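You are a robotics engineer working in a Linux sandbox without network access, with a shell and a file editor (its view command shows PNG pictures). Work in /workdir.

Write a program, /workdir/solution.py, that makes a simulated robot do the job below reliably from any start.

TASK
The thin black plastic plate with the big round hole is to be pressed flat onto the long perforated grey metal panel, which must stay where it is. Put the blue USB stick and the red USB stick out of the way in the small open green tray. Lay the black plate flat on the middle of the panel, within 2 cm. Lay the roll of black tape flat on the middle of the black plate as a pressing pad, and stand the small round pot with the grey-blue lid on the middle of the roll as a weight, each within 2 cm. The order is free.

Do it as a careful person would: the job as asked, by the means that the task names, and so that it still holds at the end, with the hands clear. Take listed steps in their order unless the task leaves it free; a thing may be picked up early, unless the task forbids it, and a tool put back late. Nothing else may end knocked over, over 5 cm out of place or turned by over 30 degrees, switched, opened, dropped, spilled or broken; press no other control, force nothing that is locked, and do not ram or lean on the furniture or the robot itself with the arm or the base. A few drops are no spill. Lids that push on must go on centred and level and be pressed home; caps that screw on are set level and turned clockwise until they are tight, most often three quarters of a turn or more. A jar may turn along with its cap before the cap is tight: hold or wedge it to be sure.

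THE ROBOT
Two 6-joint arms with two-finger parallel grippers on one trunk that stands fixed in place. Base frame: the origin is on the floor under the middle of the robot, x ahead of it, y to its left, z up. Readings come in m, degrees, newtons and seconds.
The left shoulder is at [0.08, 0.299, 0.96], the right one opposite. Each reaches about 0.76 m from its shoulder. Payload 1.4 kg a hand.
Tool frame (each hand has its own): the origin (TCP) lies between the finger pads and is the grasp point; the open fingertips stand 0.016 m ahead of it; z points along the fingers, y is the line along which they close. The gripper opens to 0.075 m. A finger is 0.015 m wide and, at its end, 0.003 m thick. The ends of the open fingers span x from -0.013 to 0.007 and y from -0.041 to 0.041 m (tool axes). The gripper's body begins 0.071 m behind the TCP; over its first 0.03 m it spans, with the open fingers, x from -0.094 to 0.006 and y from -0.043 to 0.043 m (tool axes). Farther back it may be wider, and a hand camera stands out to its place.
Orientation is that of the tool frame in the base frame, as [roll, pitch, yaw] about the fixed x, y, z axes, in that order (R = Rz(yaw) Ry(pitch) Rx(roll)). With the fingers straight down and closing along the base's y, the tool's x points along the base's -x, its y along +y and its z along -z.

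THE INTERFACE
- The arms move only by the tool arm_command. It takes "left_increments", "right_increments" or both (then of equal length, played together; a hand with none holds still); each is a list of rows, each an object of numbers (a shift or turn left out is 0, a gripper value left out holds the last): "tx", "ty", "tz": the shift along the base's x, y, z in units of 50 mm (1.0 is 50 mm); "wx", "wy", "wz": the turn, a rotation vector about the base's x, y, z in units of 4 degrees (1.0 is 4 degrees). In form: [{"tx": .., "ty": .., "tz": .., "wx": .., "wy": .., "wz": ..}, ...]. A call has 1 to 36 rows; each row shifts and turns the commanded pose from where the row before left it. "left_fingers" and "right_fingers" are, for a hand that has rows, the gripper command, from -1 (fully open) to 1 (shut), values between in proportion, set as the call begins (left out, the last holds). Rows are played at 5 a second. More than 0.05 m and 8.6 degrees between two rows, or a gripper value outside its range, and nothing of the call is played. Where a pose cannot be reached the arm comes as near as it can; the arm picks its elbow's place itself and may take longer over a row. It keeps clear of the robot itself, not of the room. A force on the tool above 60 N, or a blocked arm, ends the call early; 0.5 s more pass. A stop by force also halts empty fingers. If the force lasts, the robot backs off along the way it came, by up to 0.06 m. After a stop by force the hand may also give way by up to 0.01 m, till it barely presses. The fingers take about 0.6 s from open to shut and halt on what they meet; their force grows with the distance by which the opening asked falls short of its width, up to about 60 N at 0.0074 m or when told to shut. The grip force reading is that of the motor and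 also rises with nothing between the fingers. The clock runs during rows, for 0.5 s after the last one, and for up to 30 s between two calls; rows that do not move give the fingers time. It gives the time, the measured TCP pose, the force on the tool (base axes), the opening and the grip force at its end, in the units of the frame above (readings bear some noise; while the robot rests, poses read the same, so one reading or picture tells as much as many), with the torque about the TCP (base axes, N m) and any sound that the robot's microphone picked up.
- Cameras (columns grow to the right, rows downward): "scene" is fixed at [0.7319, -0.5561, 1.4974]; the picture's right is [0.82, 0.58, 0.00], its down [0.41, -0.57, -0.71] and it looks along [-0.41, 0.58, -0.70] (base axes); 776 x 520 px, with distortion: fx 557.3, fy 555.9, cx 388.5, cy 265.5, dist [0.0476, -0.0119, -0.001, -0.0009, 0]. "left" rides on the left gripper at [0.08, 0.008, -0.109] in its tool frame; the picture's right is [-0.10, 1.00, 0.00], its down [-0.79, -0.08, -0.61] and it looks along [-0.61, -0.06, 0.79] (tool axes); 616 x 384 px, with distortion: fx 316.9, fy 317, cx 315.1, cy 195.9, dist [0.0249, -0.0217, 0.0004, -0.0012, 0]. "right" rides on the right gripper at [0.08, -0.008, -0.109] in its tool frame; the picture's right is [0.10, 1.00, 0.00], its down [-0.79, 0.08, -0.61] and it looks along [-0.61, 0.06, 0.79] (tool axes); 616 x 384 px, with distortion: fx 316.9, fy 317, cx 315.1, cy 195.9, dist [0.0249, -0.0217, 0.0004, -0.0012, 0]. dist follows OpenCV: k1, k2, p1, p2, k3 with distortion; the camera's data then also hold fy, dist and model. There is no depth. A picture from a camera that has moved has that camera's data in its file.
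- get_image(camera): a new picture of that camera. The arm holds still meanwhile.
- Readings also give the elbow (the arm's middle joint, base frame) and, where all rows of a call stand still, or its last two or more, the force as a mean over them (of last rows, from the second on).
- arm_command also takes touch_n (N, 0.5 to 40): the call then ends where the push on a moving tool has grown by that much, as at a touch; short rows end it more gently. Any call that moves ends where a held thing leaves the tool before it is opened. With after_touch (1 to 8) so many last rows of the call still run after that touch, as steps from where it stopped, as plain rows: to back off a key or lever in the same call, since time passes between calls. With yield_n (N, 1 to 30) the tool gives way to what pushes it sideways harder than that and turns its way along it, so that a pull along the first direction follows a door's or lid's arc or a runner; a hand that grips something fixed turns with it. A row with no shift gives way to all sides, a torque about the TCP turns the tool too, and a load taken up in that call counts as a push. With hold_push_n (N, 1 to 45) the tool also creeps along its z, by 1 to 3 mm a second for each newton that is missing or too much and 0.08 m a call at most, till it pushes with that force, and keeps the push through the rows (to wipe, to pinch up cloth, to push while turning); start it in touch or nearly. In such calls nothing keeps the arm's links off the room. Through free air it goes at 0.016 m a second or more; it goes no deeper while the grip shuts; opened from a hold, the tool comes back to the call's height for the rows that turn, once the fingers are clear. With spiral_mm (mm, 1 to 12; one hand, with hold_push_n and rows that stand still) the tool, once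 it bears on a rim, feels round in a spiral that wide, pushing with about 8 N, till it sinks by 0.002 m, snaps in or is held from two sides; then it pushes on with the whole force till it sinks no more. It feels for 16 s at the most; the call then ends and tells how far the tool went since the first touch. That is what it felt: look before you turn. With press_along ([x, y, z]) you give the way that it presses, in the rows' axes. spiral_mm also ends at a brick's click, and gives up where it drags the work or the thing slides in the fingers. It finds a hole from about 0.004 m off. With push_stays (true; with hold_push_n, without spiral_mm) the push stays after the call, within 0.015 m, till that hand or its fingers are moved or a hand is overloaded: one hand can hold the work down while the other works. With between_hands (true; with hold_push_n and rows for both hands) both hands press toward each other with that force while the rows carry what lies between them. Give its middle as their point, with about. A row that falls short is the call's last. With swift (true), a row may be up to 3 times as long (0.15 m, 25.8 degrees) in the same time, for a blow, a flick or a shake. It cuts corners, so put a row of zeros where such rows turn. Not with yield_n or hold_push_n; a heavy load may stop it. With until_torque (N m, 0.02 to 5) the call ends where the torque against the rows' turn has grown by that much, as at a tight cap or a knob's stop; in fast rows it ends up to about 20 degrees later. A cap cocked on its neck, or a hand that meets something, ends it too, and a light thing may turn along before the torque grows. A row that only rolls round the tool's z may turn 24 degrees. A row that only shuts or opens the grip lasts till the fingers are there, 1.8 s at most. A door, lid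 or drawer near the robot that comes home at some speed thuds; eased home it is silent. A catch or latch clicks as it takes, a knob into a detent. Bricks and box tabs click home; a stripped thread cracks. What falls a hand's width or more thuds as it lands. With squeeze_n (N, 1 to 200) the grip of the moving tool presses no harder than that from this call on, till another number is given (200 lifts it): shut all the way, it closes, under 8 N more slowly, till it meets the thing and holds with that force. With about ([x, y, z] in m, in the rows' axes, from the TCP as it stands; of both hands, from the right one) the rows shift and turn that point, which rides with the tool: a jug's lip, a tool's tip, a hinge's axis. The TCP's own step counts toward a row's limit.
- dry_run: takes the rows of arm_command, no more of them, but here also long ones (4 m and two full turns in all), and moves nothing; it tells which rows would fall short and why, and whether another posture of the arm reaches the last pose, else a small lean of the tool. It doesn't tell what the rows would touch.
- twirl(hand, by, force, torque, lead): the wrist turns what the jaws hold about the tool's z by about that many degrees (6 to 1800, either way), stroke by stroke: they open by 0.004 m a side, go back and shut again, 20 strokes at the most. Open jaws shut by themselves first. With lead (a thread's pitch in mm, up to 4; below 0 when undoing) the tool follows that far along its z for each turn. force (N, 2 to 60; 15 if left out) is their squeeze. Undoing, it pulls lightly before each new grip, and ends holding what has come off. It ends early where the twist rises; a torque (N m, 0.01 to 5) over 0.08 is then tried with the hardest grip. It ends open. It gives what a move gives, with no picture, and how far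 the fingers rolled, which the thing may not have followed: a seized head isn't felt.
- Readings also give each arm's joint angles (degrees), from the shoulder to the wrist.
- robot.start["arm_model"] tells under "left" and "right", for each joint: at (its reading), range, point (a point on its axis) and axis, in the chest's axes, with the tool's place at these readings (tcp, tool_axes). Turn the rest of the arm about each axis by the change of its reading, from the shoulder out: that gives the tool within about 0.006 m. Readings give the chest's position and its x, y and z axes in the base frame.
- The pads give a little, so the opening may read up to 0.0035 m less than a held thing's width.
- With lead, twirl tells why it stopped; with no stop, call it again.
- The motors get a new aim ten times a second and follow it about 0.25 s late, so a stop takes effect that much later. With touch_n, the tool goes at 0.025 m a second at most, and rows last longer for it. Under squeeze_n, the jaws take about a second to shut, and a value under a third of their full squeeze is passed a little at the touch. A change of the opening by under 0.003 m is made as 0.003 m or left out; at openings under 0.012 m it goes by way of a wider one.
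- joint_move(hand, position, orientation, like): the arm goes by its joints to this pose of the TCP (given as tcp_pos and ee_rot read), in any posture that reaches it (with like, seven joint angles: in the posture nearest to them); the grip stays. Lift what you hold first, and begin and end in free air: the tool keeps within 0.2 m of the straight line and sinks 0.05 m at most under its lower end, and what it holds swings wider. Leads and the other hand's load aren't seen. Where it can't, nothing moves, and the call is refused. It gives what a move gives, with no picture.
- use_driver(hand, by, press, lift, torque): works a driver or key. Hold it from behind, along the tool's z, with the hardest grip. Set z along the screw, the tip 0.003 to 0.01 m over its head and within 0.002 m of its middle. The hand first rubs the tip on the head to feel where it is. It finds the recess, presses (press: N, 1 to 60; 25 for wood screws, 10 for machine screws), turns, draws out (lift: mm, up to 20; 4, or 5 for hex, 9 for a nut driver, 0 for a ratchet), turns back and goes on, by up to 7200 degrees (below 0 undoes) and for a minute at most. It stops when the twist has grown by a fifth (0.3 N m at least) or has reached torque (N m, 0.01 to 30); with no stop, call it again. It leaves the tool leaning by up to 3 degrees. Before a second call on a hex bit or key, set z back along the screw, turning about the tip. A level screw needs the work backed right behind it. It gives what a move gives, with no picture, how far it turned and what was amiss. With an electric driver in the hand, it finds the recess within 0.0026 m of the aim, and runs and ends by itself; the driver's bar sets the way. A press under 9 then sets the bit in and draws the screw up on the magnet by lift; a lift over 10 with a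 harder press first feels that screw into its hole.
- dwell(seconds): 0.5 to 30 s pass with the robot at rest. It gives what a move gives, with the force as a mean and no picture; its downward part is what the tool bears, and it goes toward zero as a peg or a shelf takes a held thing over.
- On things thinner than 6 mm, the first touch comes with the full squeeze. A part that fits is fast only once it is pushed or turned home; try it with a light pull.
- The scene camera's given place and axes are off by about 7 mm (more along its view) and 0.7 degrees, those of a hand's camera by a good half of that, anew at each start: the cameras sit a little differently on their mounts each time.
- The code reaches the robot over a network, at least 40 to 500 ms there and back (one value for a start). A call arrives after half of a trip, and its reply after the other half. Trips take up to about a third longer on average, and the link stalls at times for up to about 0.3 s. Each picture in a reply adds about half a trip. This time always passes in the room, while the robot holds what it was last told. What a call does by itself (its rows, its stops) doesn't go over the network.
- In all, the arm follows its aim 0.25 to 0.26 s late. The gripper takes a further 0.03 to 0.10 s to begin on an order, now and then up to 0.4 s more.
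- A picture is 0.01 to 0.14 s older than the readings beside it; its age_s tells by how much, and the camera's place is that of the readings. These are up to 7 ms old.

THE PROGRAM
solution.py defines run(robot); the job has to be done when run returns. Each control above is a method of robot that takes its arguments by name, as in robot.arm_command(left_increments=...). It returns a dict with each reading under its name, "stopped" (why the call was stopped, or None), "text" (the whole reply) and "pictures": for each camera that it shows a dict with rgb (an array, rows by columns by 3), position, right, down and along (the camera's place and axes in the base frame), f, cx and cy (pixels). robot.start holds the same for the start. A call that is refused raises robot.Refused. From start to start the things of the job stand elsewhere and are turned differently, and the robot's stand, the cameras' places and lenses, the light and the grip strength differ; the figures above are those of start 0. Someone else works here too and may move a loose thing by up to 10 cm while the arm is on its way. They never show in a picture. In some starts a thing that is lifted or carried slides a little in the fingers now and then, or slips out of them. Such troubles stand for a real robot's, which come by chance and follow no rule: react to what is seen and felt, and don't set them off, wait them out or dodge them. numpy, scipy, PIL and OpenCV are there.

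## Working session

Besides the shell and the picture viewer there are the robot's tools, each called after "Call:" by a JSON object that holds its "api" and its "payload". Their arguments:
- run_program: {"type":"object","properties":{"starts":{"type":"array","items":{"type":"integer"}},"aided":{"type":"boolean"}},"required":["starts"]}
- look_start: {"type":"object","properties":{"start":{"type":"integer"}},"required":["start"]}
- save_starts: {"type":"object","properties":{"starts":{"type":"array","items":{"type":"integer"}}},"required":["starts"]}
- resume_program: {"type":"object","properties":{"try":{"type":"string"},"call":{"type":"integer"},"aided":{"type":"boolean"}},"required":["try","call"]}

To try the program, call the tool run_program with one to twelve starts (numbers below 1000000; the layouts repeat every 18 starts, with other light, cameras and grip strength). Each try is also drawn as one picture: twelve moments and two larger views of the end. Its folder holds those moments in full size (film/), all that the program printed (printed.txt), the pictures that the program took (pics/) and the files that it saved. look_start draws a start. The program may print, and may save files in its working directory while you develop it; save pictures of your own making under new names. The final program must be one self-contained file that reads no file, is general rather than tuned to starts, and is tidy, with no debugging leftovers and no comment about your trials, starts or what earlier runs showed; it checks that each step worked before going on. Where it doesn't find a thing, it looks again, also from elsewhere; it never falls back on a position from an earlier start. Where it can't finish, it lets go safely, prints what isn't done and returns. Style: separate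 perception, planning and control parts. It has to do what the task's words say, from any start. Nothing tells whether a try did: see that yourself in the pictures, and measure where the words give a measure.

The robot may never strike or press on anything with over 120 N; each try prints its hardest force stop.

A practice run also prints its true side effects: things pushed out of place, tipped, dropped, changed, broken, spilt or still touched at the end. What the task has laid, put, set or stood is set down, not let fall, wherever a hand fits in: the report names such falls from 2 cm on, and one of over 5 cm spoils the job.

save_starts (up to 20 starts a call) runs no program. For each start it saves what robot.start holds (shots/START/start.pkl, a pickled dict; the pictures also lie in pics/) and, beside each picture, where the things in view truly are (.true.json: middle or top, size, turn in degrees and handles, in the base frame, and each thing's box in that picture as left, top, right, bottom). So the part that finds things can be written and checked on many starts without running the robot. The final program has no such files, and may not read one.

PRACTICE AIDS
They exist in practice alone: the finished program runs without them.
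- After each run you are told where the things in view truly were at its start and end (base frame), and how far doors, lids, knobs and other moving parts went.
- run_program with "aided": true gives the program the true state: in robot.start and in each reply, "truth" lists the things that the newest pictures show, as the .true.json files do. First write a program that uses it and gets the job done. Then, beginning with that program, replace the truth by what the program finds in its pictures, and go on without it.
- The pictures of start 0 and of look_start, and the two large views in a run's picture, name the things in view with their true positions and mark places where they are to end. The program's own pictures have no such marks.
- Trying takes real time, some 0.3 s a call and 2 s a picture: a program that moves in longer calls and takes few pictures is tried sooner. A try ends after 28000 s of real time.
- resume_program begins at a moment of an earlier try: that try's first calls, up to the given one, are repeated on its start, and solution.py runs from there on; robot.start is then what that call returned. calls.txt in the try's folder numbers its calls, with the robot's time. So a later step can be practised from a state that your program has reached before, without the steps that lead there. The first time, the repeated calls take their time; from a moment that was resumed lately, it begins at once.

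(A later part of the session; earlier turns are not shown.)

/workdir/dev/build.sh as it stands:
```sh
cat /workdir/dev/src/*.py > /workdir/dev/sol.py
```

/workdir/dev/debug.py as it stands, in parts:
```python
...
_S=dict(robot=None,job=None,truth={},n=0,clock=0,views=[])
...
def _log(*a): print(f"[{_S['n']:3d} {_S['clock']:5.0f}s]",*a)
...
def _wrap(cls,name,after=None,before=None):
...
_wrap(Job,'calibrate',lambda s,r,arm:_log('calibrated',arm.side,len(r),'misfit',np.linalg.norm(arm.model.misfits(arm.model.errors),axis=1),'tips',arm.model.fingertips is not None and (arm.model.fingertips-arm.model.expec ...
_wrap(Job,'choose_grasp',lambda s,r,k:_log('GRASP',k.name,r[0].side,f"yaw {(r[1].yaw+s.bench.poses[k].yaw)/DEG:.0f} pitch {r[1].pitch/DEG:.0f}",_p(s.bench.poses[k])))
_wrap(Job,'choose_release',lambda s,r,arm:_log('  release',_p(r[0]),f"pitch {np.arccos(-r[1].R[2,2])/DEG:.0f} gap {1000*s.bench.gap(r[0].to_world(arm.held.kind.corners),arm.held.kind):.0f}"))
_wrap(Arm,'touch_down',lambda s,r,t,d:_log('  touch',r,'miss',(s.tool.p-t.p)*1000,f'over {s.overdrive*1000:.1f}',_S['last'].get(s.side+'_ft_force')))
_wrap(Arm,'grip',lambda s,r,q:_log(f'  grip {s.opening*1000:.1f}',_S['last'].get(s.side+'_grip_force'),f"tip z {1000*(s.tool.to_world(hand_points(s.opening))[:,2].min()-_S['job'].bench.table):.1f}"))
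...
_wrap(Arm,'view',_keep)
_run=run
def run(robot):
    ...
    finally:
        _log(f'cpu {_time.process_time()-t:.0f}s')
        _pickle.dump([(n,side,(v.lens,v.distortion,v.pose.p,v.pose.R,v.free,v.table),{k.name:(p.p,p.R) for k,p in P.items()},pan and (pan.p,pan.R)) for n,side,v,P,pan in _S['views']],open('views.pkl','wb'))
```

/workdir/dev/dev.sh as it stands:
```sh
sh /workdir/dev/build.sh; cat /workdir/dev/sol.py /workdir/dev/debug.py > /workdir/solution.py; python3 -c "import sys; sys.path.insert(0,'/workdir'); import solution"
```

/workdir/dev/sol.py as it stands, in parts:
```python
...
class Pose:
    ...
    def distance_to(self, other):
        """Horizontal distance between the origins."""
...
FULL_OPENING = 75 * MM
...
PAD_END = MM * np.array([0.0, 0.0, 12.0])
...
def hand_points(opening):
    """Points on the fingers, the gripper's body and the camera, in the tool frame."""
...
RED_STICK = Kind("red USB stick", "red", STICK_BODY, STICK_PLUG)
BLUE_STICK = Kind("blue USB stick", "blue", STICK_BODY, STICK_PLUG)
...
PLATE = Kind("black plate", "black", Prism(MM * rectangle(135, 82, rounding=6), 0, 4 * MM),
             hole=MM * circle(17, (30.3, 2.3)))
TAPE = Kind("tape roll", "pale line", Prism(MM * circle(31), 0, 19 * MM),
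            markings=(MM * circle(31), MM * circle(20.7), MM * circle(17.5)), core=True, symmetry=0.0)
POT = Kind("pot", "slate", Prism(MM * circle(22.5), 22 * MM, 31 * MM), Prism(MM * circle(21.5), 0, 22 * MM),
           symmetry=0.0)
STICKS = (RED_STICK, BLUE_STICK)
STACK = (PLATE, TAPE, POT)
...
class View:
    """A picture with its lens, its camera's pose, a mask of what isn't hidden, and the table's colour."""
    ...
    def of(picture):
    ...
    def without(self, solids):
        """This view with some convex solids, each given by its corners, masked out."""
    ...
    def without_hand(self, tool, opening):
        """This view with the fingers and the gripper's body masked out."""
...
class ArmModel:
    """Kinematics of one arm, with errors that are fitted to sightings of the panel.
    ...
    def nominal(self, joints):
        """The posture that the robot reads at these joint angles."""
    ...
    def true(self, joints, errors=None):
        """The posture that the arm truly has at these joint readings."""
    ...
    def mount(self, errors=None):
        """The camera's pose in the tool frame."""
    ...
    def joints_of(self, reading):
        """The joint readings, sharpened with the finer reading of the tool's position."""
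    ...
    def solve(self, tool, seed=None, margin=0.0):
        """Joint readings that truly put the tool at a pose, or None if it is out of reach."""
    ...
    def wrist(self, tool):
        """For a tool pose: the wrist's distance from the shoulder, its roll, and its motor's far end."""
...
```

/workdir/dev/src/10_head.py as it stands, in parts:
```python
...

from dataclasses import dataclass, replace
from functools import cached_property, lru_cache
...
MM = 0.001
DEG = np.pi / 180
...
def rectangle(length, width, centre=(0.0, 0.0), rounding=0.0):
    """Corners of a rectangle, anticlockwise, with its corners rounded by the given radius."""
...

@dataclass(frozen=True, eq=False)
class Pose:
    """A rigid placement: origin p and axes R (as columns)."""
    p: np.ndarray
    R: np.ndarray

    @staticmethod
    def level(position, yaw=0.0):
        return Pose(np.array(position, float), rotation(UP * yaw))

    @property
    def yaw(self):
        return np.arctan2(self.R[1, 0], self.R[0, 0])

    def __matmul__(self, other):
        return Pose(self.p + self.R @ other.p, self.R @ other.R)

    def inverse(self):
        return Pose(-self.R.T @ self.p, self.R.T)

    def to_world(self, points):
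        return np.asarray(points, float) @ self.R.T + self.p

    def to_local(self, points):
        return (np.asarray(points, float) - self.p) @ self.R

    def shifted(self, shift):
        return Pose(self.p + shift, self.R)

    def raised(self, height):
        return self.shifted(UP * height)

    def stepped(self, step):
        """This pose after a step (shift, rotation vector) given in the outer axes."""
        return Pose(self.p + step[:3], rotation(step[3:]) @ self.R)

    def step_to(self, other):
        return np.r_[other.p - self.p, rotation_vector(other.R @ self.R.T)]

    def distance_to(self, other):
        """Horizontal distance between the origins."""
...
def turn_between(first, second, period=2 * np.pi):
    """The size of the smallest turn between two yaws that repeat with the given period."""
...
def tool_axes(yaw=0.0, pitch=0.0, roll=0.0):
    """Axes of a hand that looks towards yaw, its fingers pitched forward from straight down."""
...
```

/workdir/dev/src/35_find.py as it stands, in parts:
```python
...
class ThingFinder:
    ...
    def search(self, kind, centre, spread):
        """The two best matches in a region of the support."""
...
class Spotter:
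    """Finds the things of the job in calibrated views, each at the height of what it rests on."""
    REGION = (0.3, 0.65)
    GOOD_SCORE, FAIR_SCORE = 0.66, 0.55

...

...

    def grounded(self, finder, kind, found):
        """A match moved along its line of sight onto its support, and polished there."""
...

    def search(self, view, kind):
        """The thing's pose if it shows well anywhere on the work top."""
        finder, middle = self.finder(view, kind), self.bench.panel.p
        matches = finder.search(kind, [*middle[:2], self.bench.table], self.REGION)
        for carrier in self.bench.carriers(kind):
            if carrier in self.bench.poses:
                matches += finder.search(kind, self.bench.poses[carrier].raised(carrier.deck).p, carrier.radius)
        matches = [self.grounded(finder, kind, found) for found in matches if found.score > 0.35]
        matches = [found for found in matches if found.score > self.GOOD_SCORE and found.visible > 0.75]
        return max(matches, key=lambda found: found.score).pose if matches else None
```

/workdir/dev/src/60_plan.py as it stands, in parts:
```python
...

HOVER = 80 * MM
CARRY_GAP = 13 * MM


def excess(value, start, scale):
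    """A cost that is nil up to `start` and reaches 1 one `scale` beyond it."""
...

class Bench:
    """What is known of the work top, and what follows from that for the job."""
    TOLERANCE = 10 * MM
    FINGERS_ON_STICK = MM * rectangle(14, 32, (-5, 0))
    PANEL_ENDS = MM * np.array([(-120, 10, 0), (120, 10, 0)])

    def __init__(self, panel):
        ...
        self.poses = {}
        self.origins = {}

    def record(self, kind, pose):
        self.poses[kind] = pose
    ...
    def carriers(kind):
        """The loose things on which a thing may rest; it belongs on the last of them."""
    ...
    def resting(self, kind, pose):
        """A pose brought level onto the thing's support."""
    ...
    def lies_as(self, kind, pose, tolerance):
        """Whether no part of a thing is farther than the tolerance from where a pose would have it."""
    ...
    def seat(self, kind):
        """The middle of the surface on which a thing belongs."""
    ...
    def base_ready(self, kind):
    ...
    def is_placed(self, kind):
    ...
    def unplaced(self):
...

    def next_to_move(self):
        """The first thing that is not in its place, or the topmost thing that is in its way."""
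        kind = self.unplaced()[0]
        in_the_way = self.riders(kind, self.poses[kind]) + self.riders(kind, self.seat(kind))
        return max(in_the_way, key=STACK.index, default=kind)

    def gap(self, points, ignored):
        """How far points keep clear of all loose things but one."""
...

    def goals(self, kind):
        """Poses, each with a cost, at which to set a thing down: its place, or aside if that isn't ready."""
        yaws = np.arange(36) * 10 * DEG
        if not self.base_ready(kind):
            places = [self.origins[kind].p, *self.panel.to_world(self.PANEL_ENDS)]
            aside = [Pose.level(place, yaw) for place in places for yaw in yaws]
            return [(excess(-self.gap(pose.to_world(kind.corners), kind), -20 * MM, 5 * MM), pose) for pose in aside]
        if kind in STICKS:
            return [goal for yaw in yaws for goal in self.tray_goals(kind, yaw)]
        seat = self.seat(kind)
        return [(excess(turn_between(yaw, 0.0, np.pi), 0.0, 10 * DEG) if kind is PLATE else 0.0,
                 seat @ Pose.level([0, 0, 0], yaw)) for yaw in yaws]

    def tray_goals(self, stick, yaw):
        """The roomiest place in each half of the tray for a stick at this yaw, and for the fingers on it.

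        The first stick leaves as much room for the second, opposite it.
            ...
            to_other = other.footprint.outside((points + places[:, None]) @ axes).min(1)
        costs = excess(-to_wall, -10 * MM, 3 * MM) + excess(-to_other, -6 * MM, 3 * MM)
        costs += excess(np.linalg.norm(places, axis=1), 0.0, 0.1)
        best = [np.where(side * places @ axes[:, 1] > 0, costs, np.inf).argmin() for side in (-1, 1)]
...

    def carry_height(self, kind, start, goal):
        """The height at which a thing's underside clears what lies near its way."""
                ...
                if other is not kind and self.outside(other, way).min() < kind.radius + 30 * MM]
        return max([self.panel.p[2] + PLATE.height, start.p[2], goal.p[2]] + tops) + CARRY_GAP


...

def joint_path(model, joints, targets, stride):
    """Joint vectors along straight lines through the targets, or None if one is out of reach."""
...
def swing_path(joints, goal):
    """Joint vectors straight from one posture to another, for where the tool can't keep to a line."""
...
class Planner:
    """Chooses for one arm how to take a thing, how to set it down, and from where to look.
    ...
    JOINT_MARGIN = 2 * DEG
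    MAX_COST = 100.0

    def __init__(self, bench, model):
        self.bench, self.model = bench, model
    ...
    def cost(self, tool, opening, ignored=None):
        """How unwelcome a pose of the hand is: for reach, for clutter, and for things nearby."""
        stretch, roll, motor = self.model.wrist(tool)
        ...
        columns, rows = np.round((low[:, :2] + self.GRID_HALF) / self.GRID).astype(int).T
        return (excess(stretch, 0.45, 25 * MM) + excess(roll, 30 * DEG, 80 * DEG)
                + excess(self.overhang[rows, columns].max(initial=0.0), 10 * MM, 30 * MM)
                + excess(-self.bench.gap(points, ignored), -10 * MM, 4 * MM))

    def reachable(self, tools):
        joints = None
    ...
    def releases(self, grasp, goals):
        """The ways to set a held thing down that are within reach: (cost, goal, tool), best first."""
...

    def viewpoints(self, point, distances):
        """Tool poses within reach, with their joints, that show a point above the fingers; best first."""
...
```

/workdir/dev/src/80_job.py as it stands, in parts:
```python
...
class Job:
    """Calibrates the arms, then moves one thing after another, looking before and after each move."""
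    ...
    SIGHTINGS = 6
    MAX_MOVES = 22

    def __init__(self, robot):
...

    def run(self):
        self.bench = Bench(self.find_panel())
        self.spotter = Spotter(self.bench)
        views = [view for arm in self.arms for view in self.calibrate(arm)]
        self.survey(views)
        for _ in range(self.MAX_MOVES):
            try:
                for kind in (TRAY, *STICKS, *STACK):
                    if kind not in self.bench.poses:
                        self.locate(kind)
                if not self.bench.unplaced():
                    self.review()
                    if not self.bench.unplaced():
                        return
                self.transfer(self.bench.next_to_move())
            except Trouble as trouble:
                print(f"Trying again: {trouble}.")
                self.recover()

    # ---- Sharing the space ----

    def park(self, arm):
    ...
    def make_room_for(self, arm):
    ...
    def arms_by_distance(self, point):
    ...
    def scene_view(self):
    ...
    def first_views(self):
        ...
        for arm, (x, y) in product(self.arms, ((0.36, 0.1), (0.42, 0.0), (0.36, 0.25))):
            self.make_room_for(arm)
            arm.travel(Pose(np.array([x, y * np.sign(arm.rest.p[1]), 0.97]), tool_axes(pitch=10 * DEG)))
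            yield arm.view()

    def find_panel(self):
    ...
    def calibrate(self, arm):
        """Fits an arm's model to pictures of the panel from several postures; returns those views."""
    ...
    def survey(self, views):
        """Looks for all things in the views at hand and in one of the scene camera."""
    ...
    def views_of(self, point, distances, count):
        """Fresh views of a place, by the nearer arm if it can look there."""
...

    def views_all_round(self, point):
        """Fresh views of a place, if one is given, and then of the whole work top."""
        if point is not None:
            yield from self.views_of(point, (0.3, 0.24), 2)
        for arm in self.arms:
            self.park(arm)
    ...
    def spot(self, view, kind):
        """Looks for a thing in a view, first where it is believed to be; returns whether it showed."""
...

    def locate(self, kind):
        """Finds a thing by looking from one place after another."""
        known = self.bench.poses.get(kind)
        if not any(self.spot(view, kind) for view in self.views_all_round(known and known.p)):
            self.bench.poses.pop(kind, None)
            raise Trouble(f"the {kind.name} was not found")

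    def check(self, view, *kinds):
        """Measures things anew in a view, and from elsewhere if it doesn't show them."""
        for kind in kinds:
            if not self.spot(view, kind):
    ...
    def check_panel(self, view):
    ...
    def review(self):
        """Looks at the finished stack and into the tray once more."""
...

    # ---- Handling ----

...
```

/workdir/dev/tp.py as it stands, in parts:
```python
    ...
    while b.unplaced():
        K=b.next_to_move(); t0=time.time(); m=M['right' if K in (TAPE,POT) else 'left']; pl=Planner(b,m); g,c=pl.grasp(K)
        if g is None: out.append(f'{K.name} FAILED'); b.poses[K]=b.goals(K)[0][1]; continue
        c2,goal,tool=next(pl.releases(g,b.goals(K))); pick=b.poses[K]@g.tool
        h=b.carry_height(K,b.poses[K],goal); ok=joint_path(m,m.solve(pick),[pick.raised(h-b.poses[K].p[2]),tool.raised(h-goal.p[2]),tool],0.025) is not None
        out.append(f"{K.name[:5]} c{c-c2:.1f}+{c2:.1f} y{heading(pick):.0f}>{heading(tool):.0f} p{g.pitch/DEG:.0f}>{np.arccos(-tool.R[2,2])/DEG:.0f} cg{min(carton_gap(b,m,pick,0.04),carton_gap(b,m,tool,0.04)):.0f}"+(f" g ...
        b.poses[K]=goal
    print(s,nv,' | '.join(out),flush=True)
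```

View /workdir/start0/pics/000_scene.png

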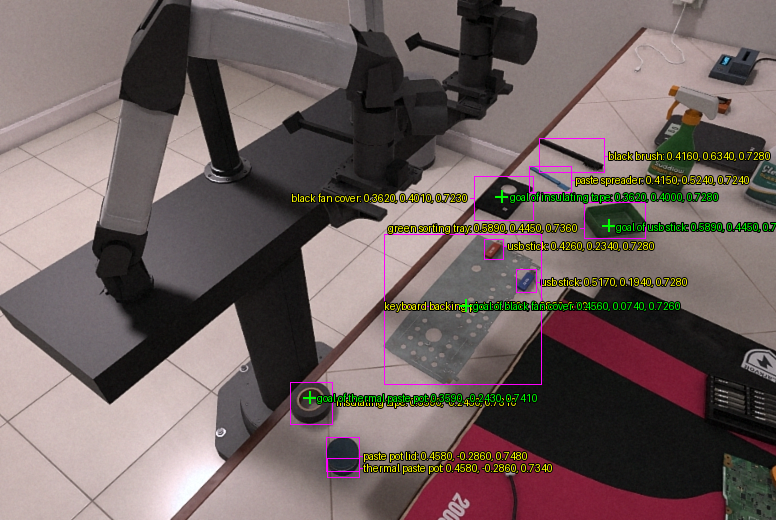

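```bash
cd /workdir/dev; cp -r src /tmp/src_old
cat > src/70_control.py <<'EOF'


# ======================================================================================
# Control
# ======================================================================================

class Trouble(Exception):
    """A step did not work out; the message says what was noticed."""


class Arm:
    """Moves one hand in the calibrated frame, works its fingers and takes its pictures."""
    ROW_KEYS = ("tx", "ty", "tz", "wx", "wy", "wz")
    ROW_UNITS = np.repeat([50 * MM, 4 * DEG], 3)
    MAX_ROWS = 34
    STILL = np.zeros(6)

    def __init__(self, robot, side):
        self.robot, self.side = robot, side
        self.model = ArmModel(robot.start, side)
        self.rest = Pose(np.array([0.3, 0.33 if side == "left" else -0.33, 1.0]), tool_axes())
        self.friction = self.lead = self.sent = self.STILL
        self.table_colour = None
        self.held = None
        self.note(robot.start)

    def note(self, reading):
        self.joints = self.model.joints_of(reading)
        self.opening = reading[f"{self.side}_opening"]

    @property
    def tool(self):
        return self.model.true(self.joints).tool

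    @property
    def load(self):
        """The pose of the held thing."""
        return self.tool @ self.held.tool.inverse()

    @property
    def tip_height(self):
        return self.tool.to_world(hand_points(self.opening))[:, 2].min()

    # ---- Moving ----

    def send(self, steps, fingers=None, **options):
        options[f"{self.side}_increments"] = [dict(zip(self.ROW_KEYS, (step / self.ROW_UNITS).tolist()))
                                              for step in steps]
        if fingers is not None:
            options[f"{self.side}_fingers"] = float(fingers)
        try:
            reading = self.robot.arm_command(**options)
        except self.robot.Refused as refusal:
            raise Trouble(f"the {self.side} arm refused a move: {refusal}") from refusal
        self.note(reading)
        self.sent = self.sent + sum(steps)
        if reading["stopped"]:
            raise Trouble(f"the {self.side} arm was stopped: {reading['stopped']}")

    def play(self, path):
        """Plays joint vectors as rows, each joint led by the angle that its friction costs."""
        previous, steps = self.joints, []
        aim = self.model.nominal(previous + self.lead).tool
        for joints in path:
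            change = joints - previous
            self.lead = np.where(np.abs(change) > 0.05 * DEG, self.friction * np.sign(change), self.lead)
            following = self.model.nominal(joints + self.lead).tool
            steps.append(aim.step_to(following))
            previous, aim = joints, following
        for first in range(0, len(steps), self.MAX_ROWS):
            self.send(steps[first:first + self.MAX_ROWS] + [self.STILL])

    def measure_friction(self):
        """Rocks all joints a little: on turning back, each falls short by twice its friction."""
        shortfalls = []
        for direction in (1, -1, 1, -1):
            goal = self.joints + direction * 3 * DEG
            self.play(swing_path(self.joints, goal))
            shortfalls.append(direction * (goal - self.joints))
        self.friction = 0.85 * np.clip(np.mean(shortfalls[1:], axis=0) / 2, 0.0, DEG)
        self.lead = -self.friction

    def move(self, *targets, stride=15 * MM):
        """Moves along straight lines."""
        path = joint_path(self.model, self.joints, targets, stride)
        if path is None:
            raise Trouble(f"the {self.side} arm cannot reach a pose")
        self.play(path)

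    def travel(self, target):
        """Moves well above the table to a pose, along a line if it can and else by the joints."""
        path = joint_path(self.model, self.joints, [target], 30 * MM)
        if path is None:
            goal = self.model.solve(target)
            if goal is None:
                raise Trouble(f"the {self.side} arm cannot reach a pose")
            path = swing_path(self.joints, goal)
        self.play(path)

    def settle(self, target, tolerance=1.5 * MM):
        """Moves to a pose in free air, and corrects what friction leaves of the way."""
        for _ in range(5):
            miss = self.tool.step_to(target)
            if np.linalg.norm(miss[:3]) < tolerance and np.linalg.norm(miss[3:]) < 1.5 * DEG:
                return
            self.move(target)

    def lift(self, height):
        """Raises the hand by a little, making sure that it has truly risen."""
        target = self.tool.raised(height)
        for _ in range(8):
            if target.p[2] - self.tool.p[2] < max(0.6 * MM, 0.2 * height):
                return
            self.move(target)

    def sink(self, target, step, patience):
        """Steps down to a pose. If something bears the hand before that, eases off and returns True.

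        That shows in the soft arm staying where it is while its command sinks by `patience`.
        """
        trail, ordered = [], 0.0
        while (height := self.tool.p[2] - target.p[2]) > 1.5 * MM:
            trail.append((height, ordered, self.sent, self.lead))
            _, ordered_then, sent, lead = next(mark for mark in trail if mark[0] - height < 1.5 * MM)
            if ordered - ordered_then > patience:
                self.lead = lead
                self.send([(sent - self.sent) / 2] * 2)
                return True
            self.move(target.raised(max(height - step, 0.0)), stride=6 * MM)
            ordered += min(step, height)
        return False

    def descend(self, target):
        """Comes straight down to a pose; returns whether the way was free."""
        return not self.sink(target, 10 * MM, 16 * MM)

    def touch_down(self, target, depth):
        """Comes down gently till it rests on something, at most `depth` below a pose; returns whether it does."""
        return not self.descend(target.raised(6 * MM)) or self.sink(target.raised(-depth), 3 * MM, 8 * MM)

    # ---- Gripping ----

    def set_opening(self, opening):
        if abs(opening - self.opening) > 2 * MM:
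            self.send([self.STILL] * 3, fingers=np.clip(1 - 2 * opening / FULL_OPENING, -1, 1))

    def grip(self, squeeze):
        self.send([self.STILL] * 7, fingers=1.0, squeeze_n=squeeze)

    def holds(self, width):
        return -5 * MM < self.opening - width < 4 * MM

    # ---- Looking ----

    def snapshot(self):
        return self.robot.get_image(camera=self.side)["pictures"][self.side], self.joints, self.opening

    def view_of(self, picture, joints, opening):
        tool = self.model.true(joints).tool
        view = replace(View.of(picture), pose=tool @ self.model.mount(), table=self.table_colour)
        return view.without_hand(tool, opening)

    def view(self):
        """A new picture, with the hand and what it holds masked out."""
        view = self.view_of(*self.snapshot())
        return view.without([self.load.to_world(self.held.kind.corners)]) if self.held else view
EOF
python3 - <<'EOF'
import re
p='src/60_plan.py'; s=open(p).read()
def rep(a,b,n=1):
    global s
    assert s.count(a)>=1,a
    s=s.replace(a,b)
rep('''HOVER = 80 * MM
CARRY_GAP = 13 * MM
''','''CLEARANCE = 50 * MM
CARRY_GAP = 12 * MM
MAX_PITCH = 35 * DEG
''')
rep('''class Bench:''','''def lookout(tool):
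    """The pose, drawn back along the fingers, from which the camera shows what a tool pose would take."""
    return tool.shifted(tool.R[:, 2] / tool.R[2, 2] * 80 * MM)


class Bench:''')
rep('''    TOLERANCE = 10 * MM
    FINGERS_ON_STICK = MM * rectangle(14, 32, (-5, 0))
    PANEL_ENDS = MM * np.array([(-120, 10, 0), (120, 10, 0)])
''','''    TOLERANCE = 11 * MM
    FINGERS_ON_STICK = MM * rectangle(14, 30, (-5, 0))
    PANEL_ENDS = MM * np.array([(-125, 30, 0), (125, 30, 0)])
    DETOUR_COST = 40.0
''')
rep('''        self.origins = {}
''','''        self.origins = {}
        self.snags = []
''')
rep('''    def next_to_move(self):
        """The first thing that is not in its place, or the topmost thing that is in its way."""
        kind = self.unplaced()[0]
''','''    def first_to_move(self, kind):
        """The topmost thing that keeps a thing from going to its place, or else that thing."""
''')
a=s.index('    def goals(self, kind):'); b=s.index('    def tray_goals')
s=s[:a]+'''    def goals(self, kind):
        """Poses, each with a cost, at which to set a thing down: its place, or aside to be taken anew."""
        yaws = np.arange(36) * 10 * DEG
        places = [place for place in (self.origins[kind].p, *self.panel.to_world(self.PANEL_ENDS))
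                  if np.linalg.norm(place - self.poses[kind].p) > 20 * MM]
        aside = [Pose.level(place, yaw) for place in places for yaw in yaws[::2]]
        goals = [(self.DETOUR_COST + excess(-self.gap(pose.to_world(kind.corners), kind), -20 * MM, 3 * MM), pose)
                 for pose in aside]
        if not self.base_ready(kind):
            return goals
        if kind in STICKS:
            return goals + [goal for yaw in yaws for goal in self.tray_goals(kind, yaw)]
        return goals + [(excess(turn_between(yaw, 0.0, np.pi), 0.0, 15 * DEG) if kind is PLATE else 0.0,
                         self.seat(kind) @ Pose.level([0, 0, 0], yaw)) for yaw in yaws]

'''+s[b:]
rep('''        costs = excess(-to_wall, -10 * MM, 3 * MM) + excess(-to_other, -6 * MM, 3 * MM)
''','''        costs = excess(-to_wall, -10 * MM, 2 * MM) + excess(-to_other, -4 * MM, 2.5 * MM)
''')
a=s.index('@dataclass(frozen=True, eq=False)\nclass Hold'); b=s.index('def joint_path')
s=s[:a]+'''@dataclass(frozen=True, eq=False)
class Hold:
    """A way to take a thing: the point between the pads and the hand's yaws, in the thing's frame.

    The fingers come down wider than the thing by `slack`, to `tip_height` above its support, and
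    let go by `release_slack`. A pitch of `easy_pitch` costs 1. With `tilts` the thing need not stay level.
    """
    point: tuple
    yaws: tuple
    width: float
    slack: float
    release_slack: float
    tip_height: float
    easy_pitch: float
    tilts: bool = False
    cost: float = 0.0

    def tool(self, yaw, pitch, roll):
        """The tool's pose in the thing's frame."""
        axes = tool_axes(yaw, pitch, roll)
        position = np.r_[self.point, 0.0] - axes @ PAD_END
        position[2] = self.tip_height - (hand_points(self.width) @ axes[2]).min()
        return Pose(position, axes)


LENGTHWISE, CROSSWISE, ANY_YAW = (0, np.pi), (np.pi / 2, -np.pi / 2), tuple(np.arange(36) * 10 * DEG)
STICK_HOLDS = (Hold((-5 * MM, 0), LENGTHWISE, 17.5 * MM, 16 * MM, 8 * MM, 2 * MM, 40 * DEG, tilts=True),
               Hold((0, 0), CROSSWISE, 58 * MM, 16 * MM, 8 * MM, 1.5 * MM, 30 * DEG, cost=12))
HOLDS = {
    RED_STICK: STICK_HOLDS,
    BLUE_STICK: STICK_HOLDS,
    PLATE: (Hold((57.4 * MM, 2.3 * MM), CROSSWISE, 20.5 * MM, 18 * MM, 11 * MM, 0.0, 15 * DEG),
            Hold((30.3 * MM, 30.2 * MM), LENGTHWISE, 22 * MM, 18 * MM, 11 * MM, 0.0, 15 * DEG, cost=6),
            Hold((30.3 * MM, -27.8 * MM), LENGTHWISE, 26.5 * MM, 18 * MM, 11 * MM, 0.0, 15 * DEG, cost=6)),
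    TAPE: (Hold((0, 0), ANY_YAW, 62 * MM, 13 * MM, 13 * MM, 5 * MM, 60 * DEG),),
    POT: (Hold((0, 0), ANY_YAW, 45 * MM, 24 * MM, 24 * MM, 7 * MM, 60 * DEG),),
}


@dataclass(frozen=True, eq=False)
class Grasp:
    """A hold with the hand's yaw, pitch and roll chosen."""
    kind: Kind
    hold: Hold
    yaw: float
    pitch: float
    roll: float

    @cached_property
    def tool(self):
        return self.hold.tool(self.yaw, self.pitch, self.roll)

    def set_downs(self):
        """The tool's poses, in the resting thing's frame, in which it may be let go, each with a cost."""
        if not self.hold.tilts:
            return [(0.0, self.tool)]
        return [(excess(np.hypot(change, 0.6 * roll), 0.0, 8 * DEG), self.hold.tool(self.yaw, self.pitch + change, roll))
                for change in np.array([-10, 0, 10]) * DEG for roll in np.array([-20, -10, 0, 10, 20]) * DEG
                if -DEG < self.pitch + change < MAX_PITCH + DEG]


'''+s[b:]
rep('''        """How unwelcome a pose of the hand is: for reach, for clutter, and for things nearby."""''',
'''        """How unwelcome a pose of the hand is: for reach, clutter, things nearby and earlier snags."""''')
rep('''        return (excess(stretch, 0.45, 25 * MM) + excess(roll, 30 * DEG, 80 * DEG)
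''','''        snags = [np.linalg.norm(tool.step_to(snag) / self.SNAG_SIZE) for snag in self.bench.snags]
        return (excess(stretch, 0.45, 25 * MM) + excess(roll, 30 * DEG, 80 * DEG)
                + sum(excess(-distance, -1.0, 0.2) for distance in snags)
''')
rep('''    MAX_COST = 100.0
''','''    MAX_COST = 100.0
    SNAG_SIZE = np.repeat([40 * MM, 40 * DEG], 3)
''')
a=s.index('    def reachable('); b=s.index('    def viewpoints')
s=s[:a]+'''    def reachable(self, tool):
        """Whether the hand can get to a pose, straight above it, and to its lookout."""
        joints = None
        for pose in (tool, tool.raised(CLEARANCE), lookout(tool)):
            joints = self.model.solve(pose, joints, self.JOINT_MARGIN)
            if joints is None:
                return False
        return True

    def release(self, grasp, goals):
        """The best way within reach to set a held thing down: cost, goal and tool pose; the cost is inf if none."""
        opening, options = grasp.hold.width + grasp.hold.release_slack, []
        for (tool_cost, tool), (goal_cost, goal) in product(grasp.set_downs(), goals):
            options.append((tool_cost + goal_cost, goal, tool))
        best = (self.MAX_COST, None, None)
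        for cost, goal, tool in sorted(options, key=lambda option: option[0]):
            if cost >= best[0]:
                break
            cost += self.cost(goal @ tool, opening, grasp.kind)
            if cost < best[0] and self.reachable(goal @ tool):
                best = (cost, goal, goal @ tool)
        return best if best[1] else (np.inf, None, None)

    def grasp(self, kind):
        """The best grasp for bringing a thing to where it has to go, and its cost; (None, inf) if none."""
        pose, goals = self.bench.poses[kind], self.bench.goals(kind)
        options = []
        for hold in HOLDS[kind]:
            rolls = np.array([-10, 0, 10] if hold.tilts else [0]) * DEG
            for yaw, pitch, roll in product(hold.yaws, np.linspace(0.0, MAX_PITCH, 8), rolls):
                grasp = Grasp(kind, hold, yaw, pitch, roll)
                options.append((hold.cost + excess(pitch, 0.0, hold.easy_pitch) + excess(abs(roll), 0.0, 4 * DEG)
                                + self.cost(pose @ grasp.tool, hold.width + hold.slack, kind), grasp))
        best, lowest, tried = None, np.inf, set()
        for cost, grasp in sorted(options, key=lambda option: option[0]):
            if cost >= min(lowest, self.MAX_COST):
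                break
            family = (grasp.hold, grasp.pitch, grasp.yaw if kind.symmetry else 0.0)
            if family in tried or not self.reachable(pose @ grasp.tool):
                continue
            tried.add(family)
            cost += self.release(grasp, goals)[0]
            if cost < lowest:
                best, lowest = grasp, cost
        return best, lowest

'''+s[b:]
open(p,'w').write(s)

p='src/35_find.py'; s=open(p).read()
a=s.index('    def search(self, view, kind):')
s=s[:a]+'''    def search(self, view, kind):
        """The thing's pose if it shows well: round where it was last, or if that is unknown, anywhere."""
        finder, last = self.finder(view, kind), self.bench.poses.get(kind)
        middle, region = (last.p, self.VICINITY) if last else (self.bench.panel.p, self.WORK_TOP)
        matches = finder.search(kind, [*middle[:2], self.bench.table], region)
        for carrier in self.bench.carriers(kind):
            if carrier in self.bench.poses:
                matches += finder.search(kind, self.bench.poses[carrier].raised(carrier.deck).p, carrier.radius)
        matches = [self.grounded(finder, kind, found) for found in matches if found.score > 0.35]
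        matches = [found for found in matches if found.score > self.GOOD_SCORE and found.visible > 0.75]
        return max(matches, key=lambda found: found.score).pose if matches else None
'''
rep('''    REGION = (0.3, 0.65)
    GOOD_SCORE, FAIR_SCORE = 0.66, 0.55''','''    WORK_TOP, VICINITY = (0.3, 0.65), (0.15, 0.15)
    GOOD_SCORE, FAIR_SCORE = 0.7, 0.55''')
open(p,'w').write(s)

p='src/80_job.py'; s=open(p).read()
rep('''    MAX_MOVES = 22
''','''    MAX_ATTEMPTS = 7
    SQUEEZE = 20
''')
a=s.index('    def run(self):'); b=s.index('    # ---- Sharing')
s=s[:a]+'''    def run(self):
        self.bench = Bench(self.find_panel())
        self.spotter = Spotter(self.bench)
        self.survey([view for arm in self.arms for view in self.calibrate(arm)])
        attempts, reviewed = Counter(), False
        while True:
            pending = [kind for kind in self.bench.unplaced() if attempts[kind] < self.MAX_ATTEMPTS
                       and (kind in STICKS or self.bench.base_ready(kind))]
            if reviewed and not pending:
                return
            reviewed = not pending
            attempts.update(pending[:1])
            try:
                self.work_on(pending[0]) if pending else self.review()
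            except Trouble as trouble:
                print(f"A step failed: {trouble}.")
                self.recover()

'''+s[b:]
a=s.index('    def locate(self, kind):'); b=s.index('    def check(self, view')
s=s[:a]+'''    def locate(self, kind):
        """Finds a thing by looking from one place after another, first round where it was last."""
        if kind in self.bench.poses:
            if any(self.spot(view, kind) for view in self.views_of(self.bench.poses[kind].p, (0.3, 0.24), 3)):
                return
            del self.bench.poses[kind]
        if not any(self.spot(view, kind) for view in self.views_all_round()):
            raise Trouble(f"the {kind.name} was not found")

'''+s[b:]
rep('''    def views_all_round(self, point):
        """Fresh views of a place, if one is given, and then of the whole work top."""
        if point is not None:
            yield from self.views_of(point, (0.3, 0.24), 2)
''','''    def views_all_round(self):
        """Fresh views of the whole work top."""
''')
a=s.index('    # ---- Handling ----')
s=s[:a]+'''    # ---- Picking up ----

    def choose_grasp(self, kind):
        for arm in self.arms_by_distance(self.bench.poses[kind].p):
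            grasp, _ = Planner(self.bench, arm.model).grasp(kind)
            if grasp:
                return arm, grasp
        raise Trouble(f"no hand can bring the {kind.name} to its place")

    def hover_over(self, kind):
        """Brings a hand over a thing till its camera shows that it lies as planned; returns arm and grasp."""
        for _ in range(4):
            arm, grasp = self.choose_grasp(kind)
            planned = self.bench.poses[kind]
            self.make_room_for(arm)
            arm.travel(lookout(planned @ grasp.tool))
            arm.set_opening(grasp.hold.width + grasp.hold.slack)
            if not self.spot(arm.view(), kind):
                self.locate(kind)
            elif self.bench.lies_as(kind, planned, 10 * MM):
                return arm, grasp
        raise Trouble(f"the {kind.name} was not where it had been seen")

    def lower_fingers(self, arm, grasp):
        """Brings the open fingers down beside a thing, feeling for its support if the thing is thin."""
        pose = self.bench.poses[grasp.kind]
        tool = pose @ grasp.tool
        arm.settle(tool.raised(grasp.kind.height + 5 * MM))
        if grasp.hold.tip_height > 4 * MM:
            return arm.descend(tool)
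        if not arm.touch_down(tool, 12 * MM) or arm.tip_height > pose.p[2] + 5.5 * MM:
            return False
        support_error = arm.tip_height - pose.p[2]
        arm.lift(tool.p[2] + support_error - arm.tool.p[2])
        return True

    def pick_up(self, kind):
        """Grips a thing and returns the arm that holds it."""
        arm, grasp = self.hover_over(kind)
        seen = self.bench.poses[kind]
        tool = seen @ grasp.tool
        arm.move(tool.raised(CLEARANCE))
        arm.descend(tool.raised(kind.height + 10 * MM))
        if not self.spot(arm.view(), kind) or not self.bench.lies_as(kind, seen, 8 * MM):
            raise Trouble(f"the {kind.name} is no longer under the hand")
        if not self.lower_fingers(arm, grasp):
            self.bench.snags.append(tool)
            raise Trouble(f"the fingers did not come down beside the {kind.name}")
        arm.grip(self.SQUEEZE)
        if not arm.holds(grasp.hold.width):
            raise Trouble(f"the fingers missed the {kind.name}")
        arm.held = grasp
        return arm

    # ---- Setting down ----

    def carry(self, arm, goal, tool):
        """Brings the held thing over a goal, just clear of what is on its way; returns the tool's pose there."""
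        kind, start = arm.held.kind, arm.load
        height = self.bench.carry_height(kind, start, goal)
        arm.lift(height - start.p[2])
        over = tool.raised(height - goal.p[2])
        arm.move(over)
        if not arm.holds(arm.held.hold.width):
            raise Trouble(f"the {kind.name} slipped from the fingers")
        return over

    def choose_release(self, arm):
        kind = arm.held.kind
        _, goal, tool = Planner(self.bench, arm.model).release(arm.held, self.bench.goals(kind))
        if goal is None:
            raise Trouble(f"the {arm.side} hand cannot set the {kind.name} down")
        return goal, tool

    def look_at_base(self, arm):
        """Carries the held thing to where the camera shows what it is to rest on, and measures that anew."""
        kind = arm.held.kind
        goal, tool = self.choose_release(arm)
        sideways = tool.R[:, 1] * [1, 1, 0]
        offset = sideways * np.sign(sideways @ (arm.rest.p - goal.p)) * (0.0 if kind in STICKS else 85 * MM)
        self.carry(arm, goal.shifted(offset), tool.shifted(offset))
        base = self.bench.carriers(kind)[-1]
        if not self.spot(arm.view(), base):
            self.spot(self.scene_view(), base)

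    def let_go(self, arm):
        """Opens the fingers, their tips clear of the support, and takes the hand up to look."""
        grasp = arm.held
        arm.lift(1.5 * MM - grasp.hold.tip_height)
        self.bench.record(grasp.kind, self.bench.resting(grasp.kind, arm.load))
        arm.held = None
        arm.set_opening(grasp.hold.width + grasp.hold.release_slack)
        arm.move(arm.tool.raised(5 * MM), arm.tool.raised(CLEARANCE), lookout(arm.tool))

    def put_down(self, arm):
        """Sets the held thing down at its goal; returns how far above the expected height it came to rest."""
        kind = arm.held.kind
        for _ in range(3):
            if kind is not PLATE and self.bench.base_ready(kind):
                self.look_at_base(arm)
            goal, tool = self.choose_release(arm)
            arm.settle(self.carry(arm, goal, tool))
            borne = arm.touch_down(tool, goal.p[2] - self.bench.table + 12 * MM)
            miss = arm.tool.p[2] - tool.p[2]
            if borne and miss < 12 * MM:
                self.let_go(arm)
                return miss
            self.bench.snags.append(tool)
        raise Trouble(f"the {kind.name} did not come to rest where it was to go")

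    def work_on(self, wanted):
        """Makes one move towards bringing a thing to its place, and looks at the outcome."""
        for kind in (TRAY, wanted) if wanted in STICKS else (wanted,):
            if kind not in self.bench.poses:
                self.locate(kind)
        if self.bench.is_placed(wanted):
            return
        kind = self.bench.first_to_move(wanted)
        arm = self.pick_up(kind)
        miss = self.put_down(arm)
        view = arm.view()
        if kind is PLATE:
            self.check_panel(view)
        elif kind is not POT or miss < -TAPE.height / 2:
            self.check(view, self.bench.carriers(kind)[-1])
        self.check(view, kind)
        print(f"The {kind.name} is {'in its place' if self.bench.is_placed(kind) else 'not yet in its place'}.")

    # ---- When something has gone wrong ----

    def put_back(self, arm):
        """Sets the held thing down where it was taken, or failing that, where it is."""
        origin = self.bench.poses[arm.held.kind]
        with suppress(Trouble):
            self.carry(arm, origin, origin @ arm.held.tool)
        arm.touch_down(arm.tool.raised(self.bench.table - arm.load.p[2]), 10 * MM)
        self.let_go(arm)

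    def withdraw(self, arm):
        """Takes a hand that is near the table up from it, its fingers loose."""
        if arm.held:
            self.bench.record(arm.held.kind, self.bench.resting(arm.held.kind, arm.load))
            arm.held = None
        low = arm.tool.raised(self.bench.table + 10 * MM - arm.tip_height)
        if arm.tool.p[2] < lookout(low).p[2] - 20 * MM:
            arm.set_opening(min(arm.opening + 10 * MM, FULL_OPENING))
            arm.move(arm.tool.raised(max(low.p[2] + CLEARANCE - arm.tool.p[2], 0.0)), lookout(low))

    def recover(self):
        """Leaves both hands empty and well above the table."""
        for arm in self.arms:
            if arm.held and arm.holds(arm.held.hold.width):
                with suppress(Trouble):
                    self.put_back(arm)
            with suppress(Trouble):
                self.withdraw(arm)

    def finish(self):
        """Takes the hands clear and says what is left undone."""
        for arm in self.arms:
            with suppress(Trouble):
                self.park(arm)
        undone = self.bench.unplaced() if self.bench else STICKS + STACK
        print("Not in place: " + ", ".join(kind.name for kind in undone) if undone else "The job is done.")


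def run(robot):
    job = Job(robot)
    try:
        job.run()
    except Trouble as trouble:
        print(f"Giving up: {trouble}.")
    job.finish()
'''
rep('''        self.make_room_for(arm)
        for tool in Planner(self.bench, model).varied''','''        self.make_room_for(arm)
        arm.measure_friction()
        for tool in Planner(self.bench, model).varied''')
open(p,'w').write(s)

p='src/10_head.py'; s=open(p).read()
rep('from dataclasses','from collections import Counter\nfrom contextlib import suppress\nfrom dataclasses')
open(p,'w').write(s)

p='src/60_plan.py'; s=open(p).read()
rep('''        return max([self.panel.p[2] + PLATE.height, start.p[2], goal.p[2]] + tops) + CARRY_GAP''',
'''        return max([self.panel.p[2] + PLATE.height, goal.p[2]] + tops) + CARRY_GAP''')
open(p,'w').write(s)

p='tp.py'; s=open(p).read()
rep('K=b.next_to_move()','K=b.first_to_move(b.unplaced()[0])')
rep('next(pl.releases(g,b.goals(K)))','pl.release(g,b.goals(K))')
rep("b.goals(K)[0][1]","b.goals(K)[-1][1]")
rep("p{g.pitch/DEG:.0f}>{np.arccos(-tool.R[2,2])/DEG:.0f}","w{g.hold.width*1000:.0f} p{g.pitch/DEG:.0f}>{np.arcsin(-tool.R[2,0])/DEG:.0f} r{g.roll/DEG:.0f}>{np.arcsin(tool.R[2,1])/DEG:.0f} s{m.wrist(pick)[0]:.2f}>{m.wrist(tool)[0]:.2f}")
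rep("' | '.join(out)","' | '.join(out[:int(sys.argv[2])])")
open(p,'w').write(s)
EOF
sh build.sh; (python3 tp.py 0 3 > /tmp/tp0 2>&1 &  python3 tp.py 1 3 > /tmp/tp1 2>&1; wait); cat /tmp/tp0 /tmp/tp1
```

```text
0 [85, 39] red U c1.6+5.0 y90>23 w18 p25>25 r0>-9 s0.37>0.45 cg76 gap8/7 1s | blue  c7.9+9.9 y-90>37 w18 p20>30 r0>0 s0.44>0.45 cg35 gap0/4 1s | black c1.4+0.2 y0>0 w20 p15>15 r0>0 s0.30>0.38 cg55 0s
2 [72, 54] red U c1.6+5.7 y85>-4 w18 p25>25 r0>-9 s0.40>0.46 cg75 gap8/7 1s | blue  c8.3+10.0 y-95>10 w18 p20>30 r0>0 s0.47>0.46 cg34 gap0/4 1s | black c2.8+0.1 y-5>-5 w20 p15>15 r0>0 s0.37>0.41 cg55 0s
4 [67, 34] red U c0.9+5.4 y-86>54 w18 p25>25 r0>0 s0.37>0.46 cg90 gap6/6 1s | blue  c8.1+6.6 y-86>34 w18 p30>30 r0>0 s0.46>0.46 cg38 gap2/3 1s | black c1.7+0.1 y4>4 w20 p15>15 r0>0 s0.31>0.42 cg56 0s
6 [60, 29] red U c1.4+6.8 y-86>46 w18 p30>30 r0>0 s0.40>0.48 cg110 gap5/6 1s | blue  c10.6+7.0 y-80>26 w18 p35>35 r10>0 s0.44>0.47 cg51 gap2/3 1s | black c1.0+0.2 y4>4 w20 p15>15 r0>0 s0.31>0.45 cg55 0s
8 [66, 28] red U c2.2+8.2 y-87>24 w18 p35>35 r0>0 s0.39>0.48 cg127 gap3/6 1s | blue  c10.8+10.3 y-81>4 w18 p35>35 r10>0 s0.43>0.50 cg52 gap2/3 1s | black c1.0+0.2 y3>3 w20 p15>15 r0>0 s0.39>0.43 cg55 0s
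10 [82, 41] red U c0.6+5.9 y-84>45 w18 p20>20 r0>0 s0.33>0.40 cg91 gap6/6 1s | blue  c8.5+6.4 y-84>25 w18 p30>30 r0>0 s0.42>0.38 cg37 gap2/3 0s | black c4.2+0.1 y6>6 w20 p15>15 r0>0 s0.28>0.39 cg56 0s
12 [67, 57] red U c1.2+7.5 y-96>31 w18 p35>35 r0>-16 s0.37>0.47 cg128 gap9/7 1s | blue  c7.8+11.6 y-96>23 w18 p35>35 r0>0 s0.46>0.47 cg37 gap1/2 1s | black c1.0+0.1 y-6>-6 w20 p15>15 r0>0 s0.43>0.42 cg55 0s
14 [89, 35] red U c0.9+5.0 y-88>58 w18 p25>25 r0>0 s0.33>0.45 cg91 gap6/6 1s | blue  c6.1+6.9 y-88>32 w18 p35>35 r0>-8 s0.42>0.41 cg38 gap2/3 0s | black c5.8+0.0 y2>2 w20 p20>20 r0>0 s0.27>0.35 cg73 0s
16 [79, 54] red U c0.5+5.4 y-85>49 w18 p20>20 r0>-9 s0.33>0.43 cg92 gap8/6 1s | blue  c6.5+7.6 y-84>72 w18 p25>25 r0>0 s0.42>0.45 cg37 gap2/3 0s | black c1.7+0.1 y5>5 w20 p15>15 r0>0 s0.23>0.39 cg57 0s
1 [75, 73] red U c1.0+5.3 y-94>-0 w18 p25>25 r0>0 s0.35>0.45 cg90 gap6/6 1s | blue  c8.9+6.4 y-94>-20 w18 p30>30 r0>0 s0.44>0.45 cg38 gap2/3 0s | black c1.1+0.8 y-4>6 w20 p10>10 r0>0 s0.36>0.42 cg49 0s
3 [67, 56] red U c1.4+8.6 y-91>-16 w18 p35>35 r0>8 s0.36>0.48 cg127 gap3/6 1s | blue  c8.2+11.2 y-90>-16 w18 p35>35 r0>8 s0.45>0.48 cg38 gap3/-2 1s | black c1.0+0.2 y-1>-1 w20 p15>15 r0>0 s0.38>0.41 cg56 0s
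5 [77, 45] red U c0.7+5.2 y-92>27 w18 p20>20 r0>-9 s0.36>0.39 cg86 gap8/6 1s | blue  c8.5+6.5 y-91>50 w18 p35>35 r0>0 s0.45>0.37 cg38 gap2/3 1s | black c4.3+0.0 y-2>-2 w20 p20>20 r0>0 s0.27>0.38 cg73 0s
7 [66, 29] red U c1.1+7.0 y-87>1 w18 p30>30 r0>9 s0.39>0.47 cg113 gap5/6 1s | blue  c10.0+8.6 y-87>-24 w18 p35>35 r0>0 s0.48>0.49 cg37 gap2/3 1s | black c1.0+0.1 y3>3 w20 p15>15 r0>0 s0.39>0.43 cg55 0s
9 [42, 57] red U c0.9+8.8 y-93>30 w18 p25>35 r0>-16 s0.42>0.46 cg92 gap9/7 1s | blue  c10.3+10.6 y-86>36 w18 p35>35 r10>-8 s0.46>0.48 cg52 gap3/-2 1s | black c1.8+0.1 y-3>-3 w20 p20>20 r0>0 s0.35>0.46 cg74 0s
11 [90, 34] red U c0.9+5.0 y-86>57 w18 p25>25 r0>0 s0.32>0.40 cg100 gap6/6 1s | blue  c8.1+6.5 y-86>37 w18 p30>30 r0>0 s0.41>0.40 cg38 gap2/3 0s | black c4.7+0.2 y4>4 w20 p15>15 r0>0 s0.26>0.36 cg55 0s
13 [59, 59] red U c1.1+5.6 y-93>-12 w18 p25>25 r0>0 s0.39>0.46 cg90 gap6/6 1s | blue  c10.5+6.3 y-87>8 w18 p35>35 r10>0 s0.44>0.44 cg53 gap2/3 1s | black c1.0+0.2 y-3>-3 w20 p15>15 r0>0 s0.35>0.45 cg56 0s
15 [83, 66] red U c0.8+5.3 y-87>-9 w18 p25>25 r0>0 s0.33>0.40 cg94 gap6/6 1s | blue  c8.8+6.4 y-87>11 w18 p30>30 r0>0 s0.42>0.39 cg37 gap2/3 0s | black c3.3+0.1 y3>3 w20 p15>15 r0>0 s0.27>0.40 cg57 0s
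17 [70, 29] red U c0.8+5.3 y-88>57 w18 p20>20 r0>-9 s0.38>0.46 cg83 gap8/6 1s | blue  c8.9+7.8 y-88>77 w18 p20>20 r0>-9 s0.48>0.45 cg34 gap2/3 0s | black c1.0+0.2 y2>2 w20 p15>15 r0>0 s0.31>0.41 cg55 0s
```

```bash
cd /workdir/dev; python3 - <<'EOF'
p='src/60_plan.py'; s=open(p).read()
def rep(a,b):
    global s
    assert s.count(a)>=1,a
    s=s.replace(a,b)
a=s.index('    def goals(self, kind):'); b=s.index('    def tray_goals')
s=s[:a]+'''    def goals(self, kind):
        """Poses, each with a cost, at which to set a thing down: its place, or aside to be taken anew."""
        if not self.base_ready(kind):
            return self.places_aside(kind)
        if kind in STICKS:
            goals = [goal for yaw in ANY_YAW for goal in self.tray_goals(kind, yaw)]
        else:
            goals = [(excess(turn_between(yaw, 0.0, np.pi), 0.0, 15 * DEG) if kind is PLATE else 0.0,
                      self.seat(kind) @ Pose.level([0, 0, 0], yaw)) for yaw in ANY_YAW]
        is_aside = np.linalg.norm(self.panel.to_world(self.PANEL_ENDS) - self.poses[kind].p, axis=1).min() < 25 * MM
        return goals if is_aside else goals + self.places_aside(kind)

    def places_aside(self, kind):
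        places = (self.origins[kind].p, *self.panel.to_world(self.PANEL_ENDS))
        return [(self.DETOUR_COST + excess(-self.gap(pose.to_world(kind.corners), kind), -20 * MM, 3 * MM), pose)
                for pose in (Pose.level(place, yaw) for place in places for yaw in ANY_YAW[::2])
                if pose.distance_to(self.poses[kind]) > 25 * MM]

'''+s[b:]
rep('''MAX_PITCH = 35 * DEG
''','''MAX_PITCH = 35 * DEG
LENGTHWISE, CROSSWISE, ANY_YAW = (0, np.pi), (np.pi / 2, -np.pi / 2), tuple(np.arange(36) * 10 * DEG)
''')
rep('''LENGTHWISE, CROSSWISE, ANY_YAW = (0, np.pi), (np.pi / 2, -np.pi / 2), tuple(np.arange(36) * 10 * DEG)
STICK_HOLDS''','STICK_HOLDS')
rep('excess(abs(roll), 0.0, 4 * DEG)','excess(abs(roll), 0.0, 3.2 * DEG)')
open(p,'w').write(s)
p='debug.py'; s=open(p).read()
rep("f'over {s.overdrive*1000:.1f}',","")
rep("_run=run","""_wrap(Arm,'measure_friction',lambda s,r:_log('friction',s.side,np.round(s.friction/DEG*100)))
_wrap(Arm,'lift',lambda s,r,h:0.0006<h<0.005 and _log(f'  lift {h*1000:.1f}',(s.tool.p-_S['l0'][0])*1000,'calls',_S['n']-_S['l0'][1]),lambda s,h:_S.update(l0=(s.tool.p,_S['n'])))
_S['ctl']=[]
_wrap(Arm,'send',lambda s,r,steps,*a,**k:_S['ctl'].append((_S['n'],s.side,np.array(steps),s.joints,s.tool.p,s.lead,s.opening,_S['last'][s.side+'_ft_force'])))
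_run=run""")
rep("        _log(f'cpu","        _pickle.dump(_S['ctl'],open('ctl.pkl','wb'))\n        _log(f'cpu")
rep("pitch {r[1].pitch/DEG:.0f}\"","pitch {r[1].pitch/DEG:.0f} roll {r[1].roll/DEG:.0f} w {r[1].hold.width*1000:.0f}\"")
rep("f\"pitch {np.arccos(-r[1].R[2,2])/DEG:.0f} gap","f\"pitch {np.arcsin(-r[1].R[2,0])/DEG:.0f} roll {np.arcsin(r[1].R[2,1])/DEG:.0f} gap")
open(p,'w').write(s)
EOF
sh dev.sh
```

```text
(no output)
```

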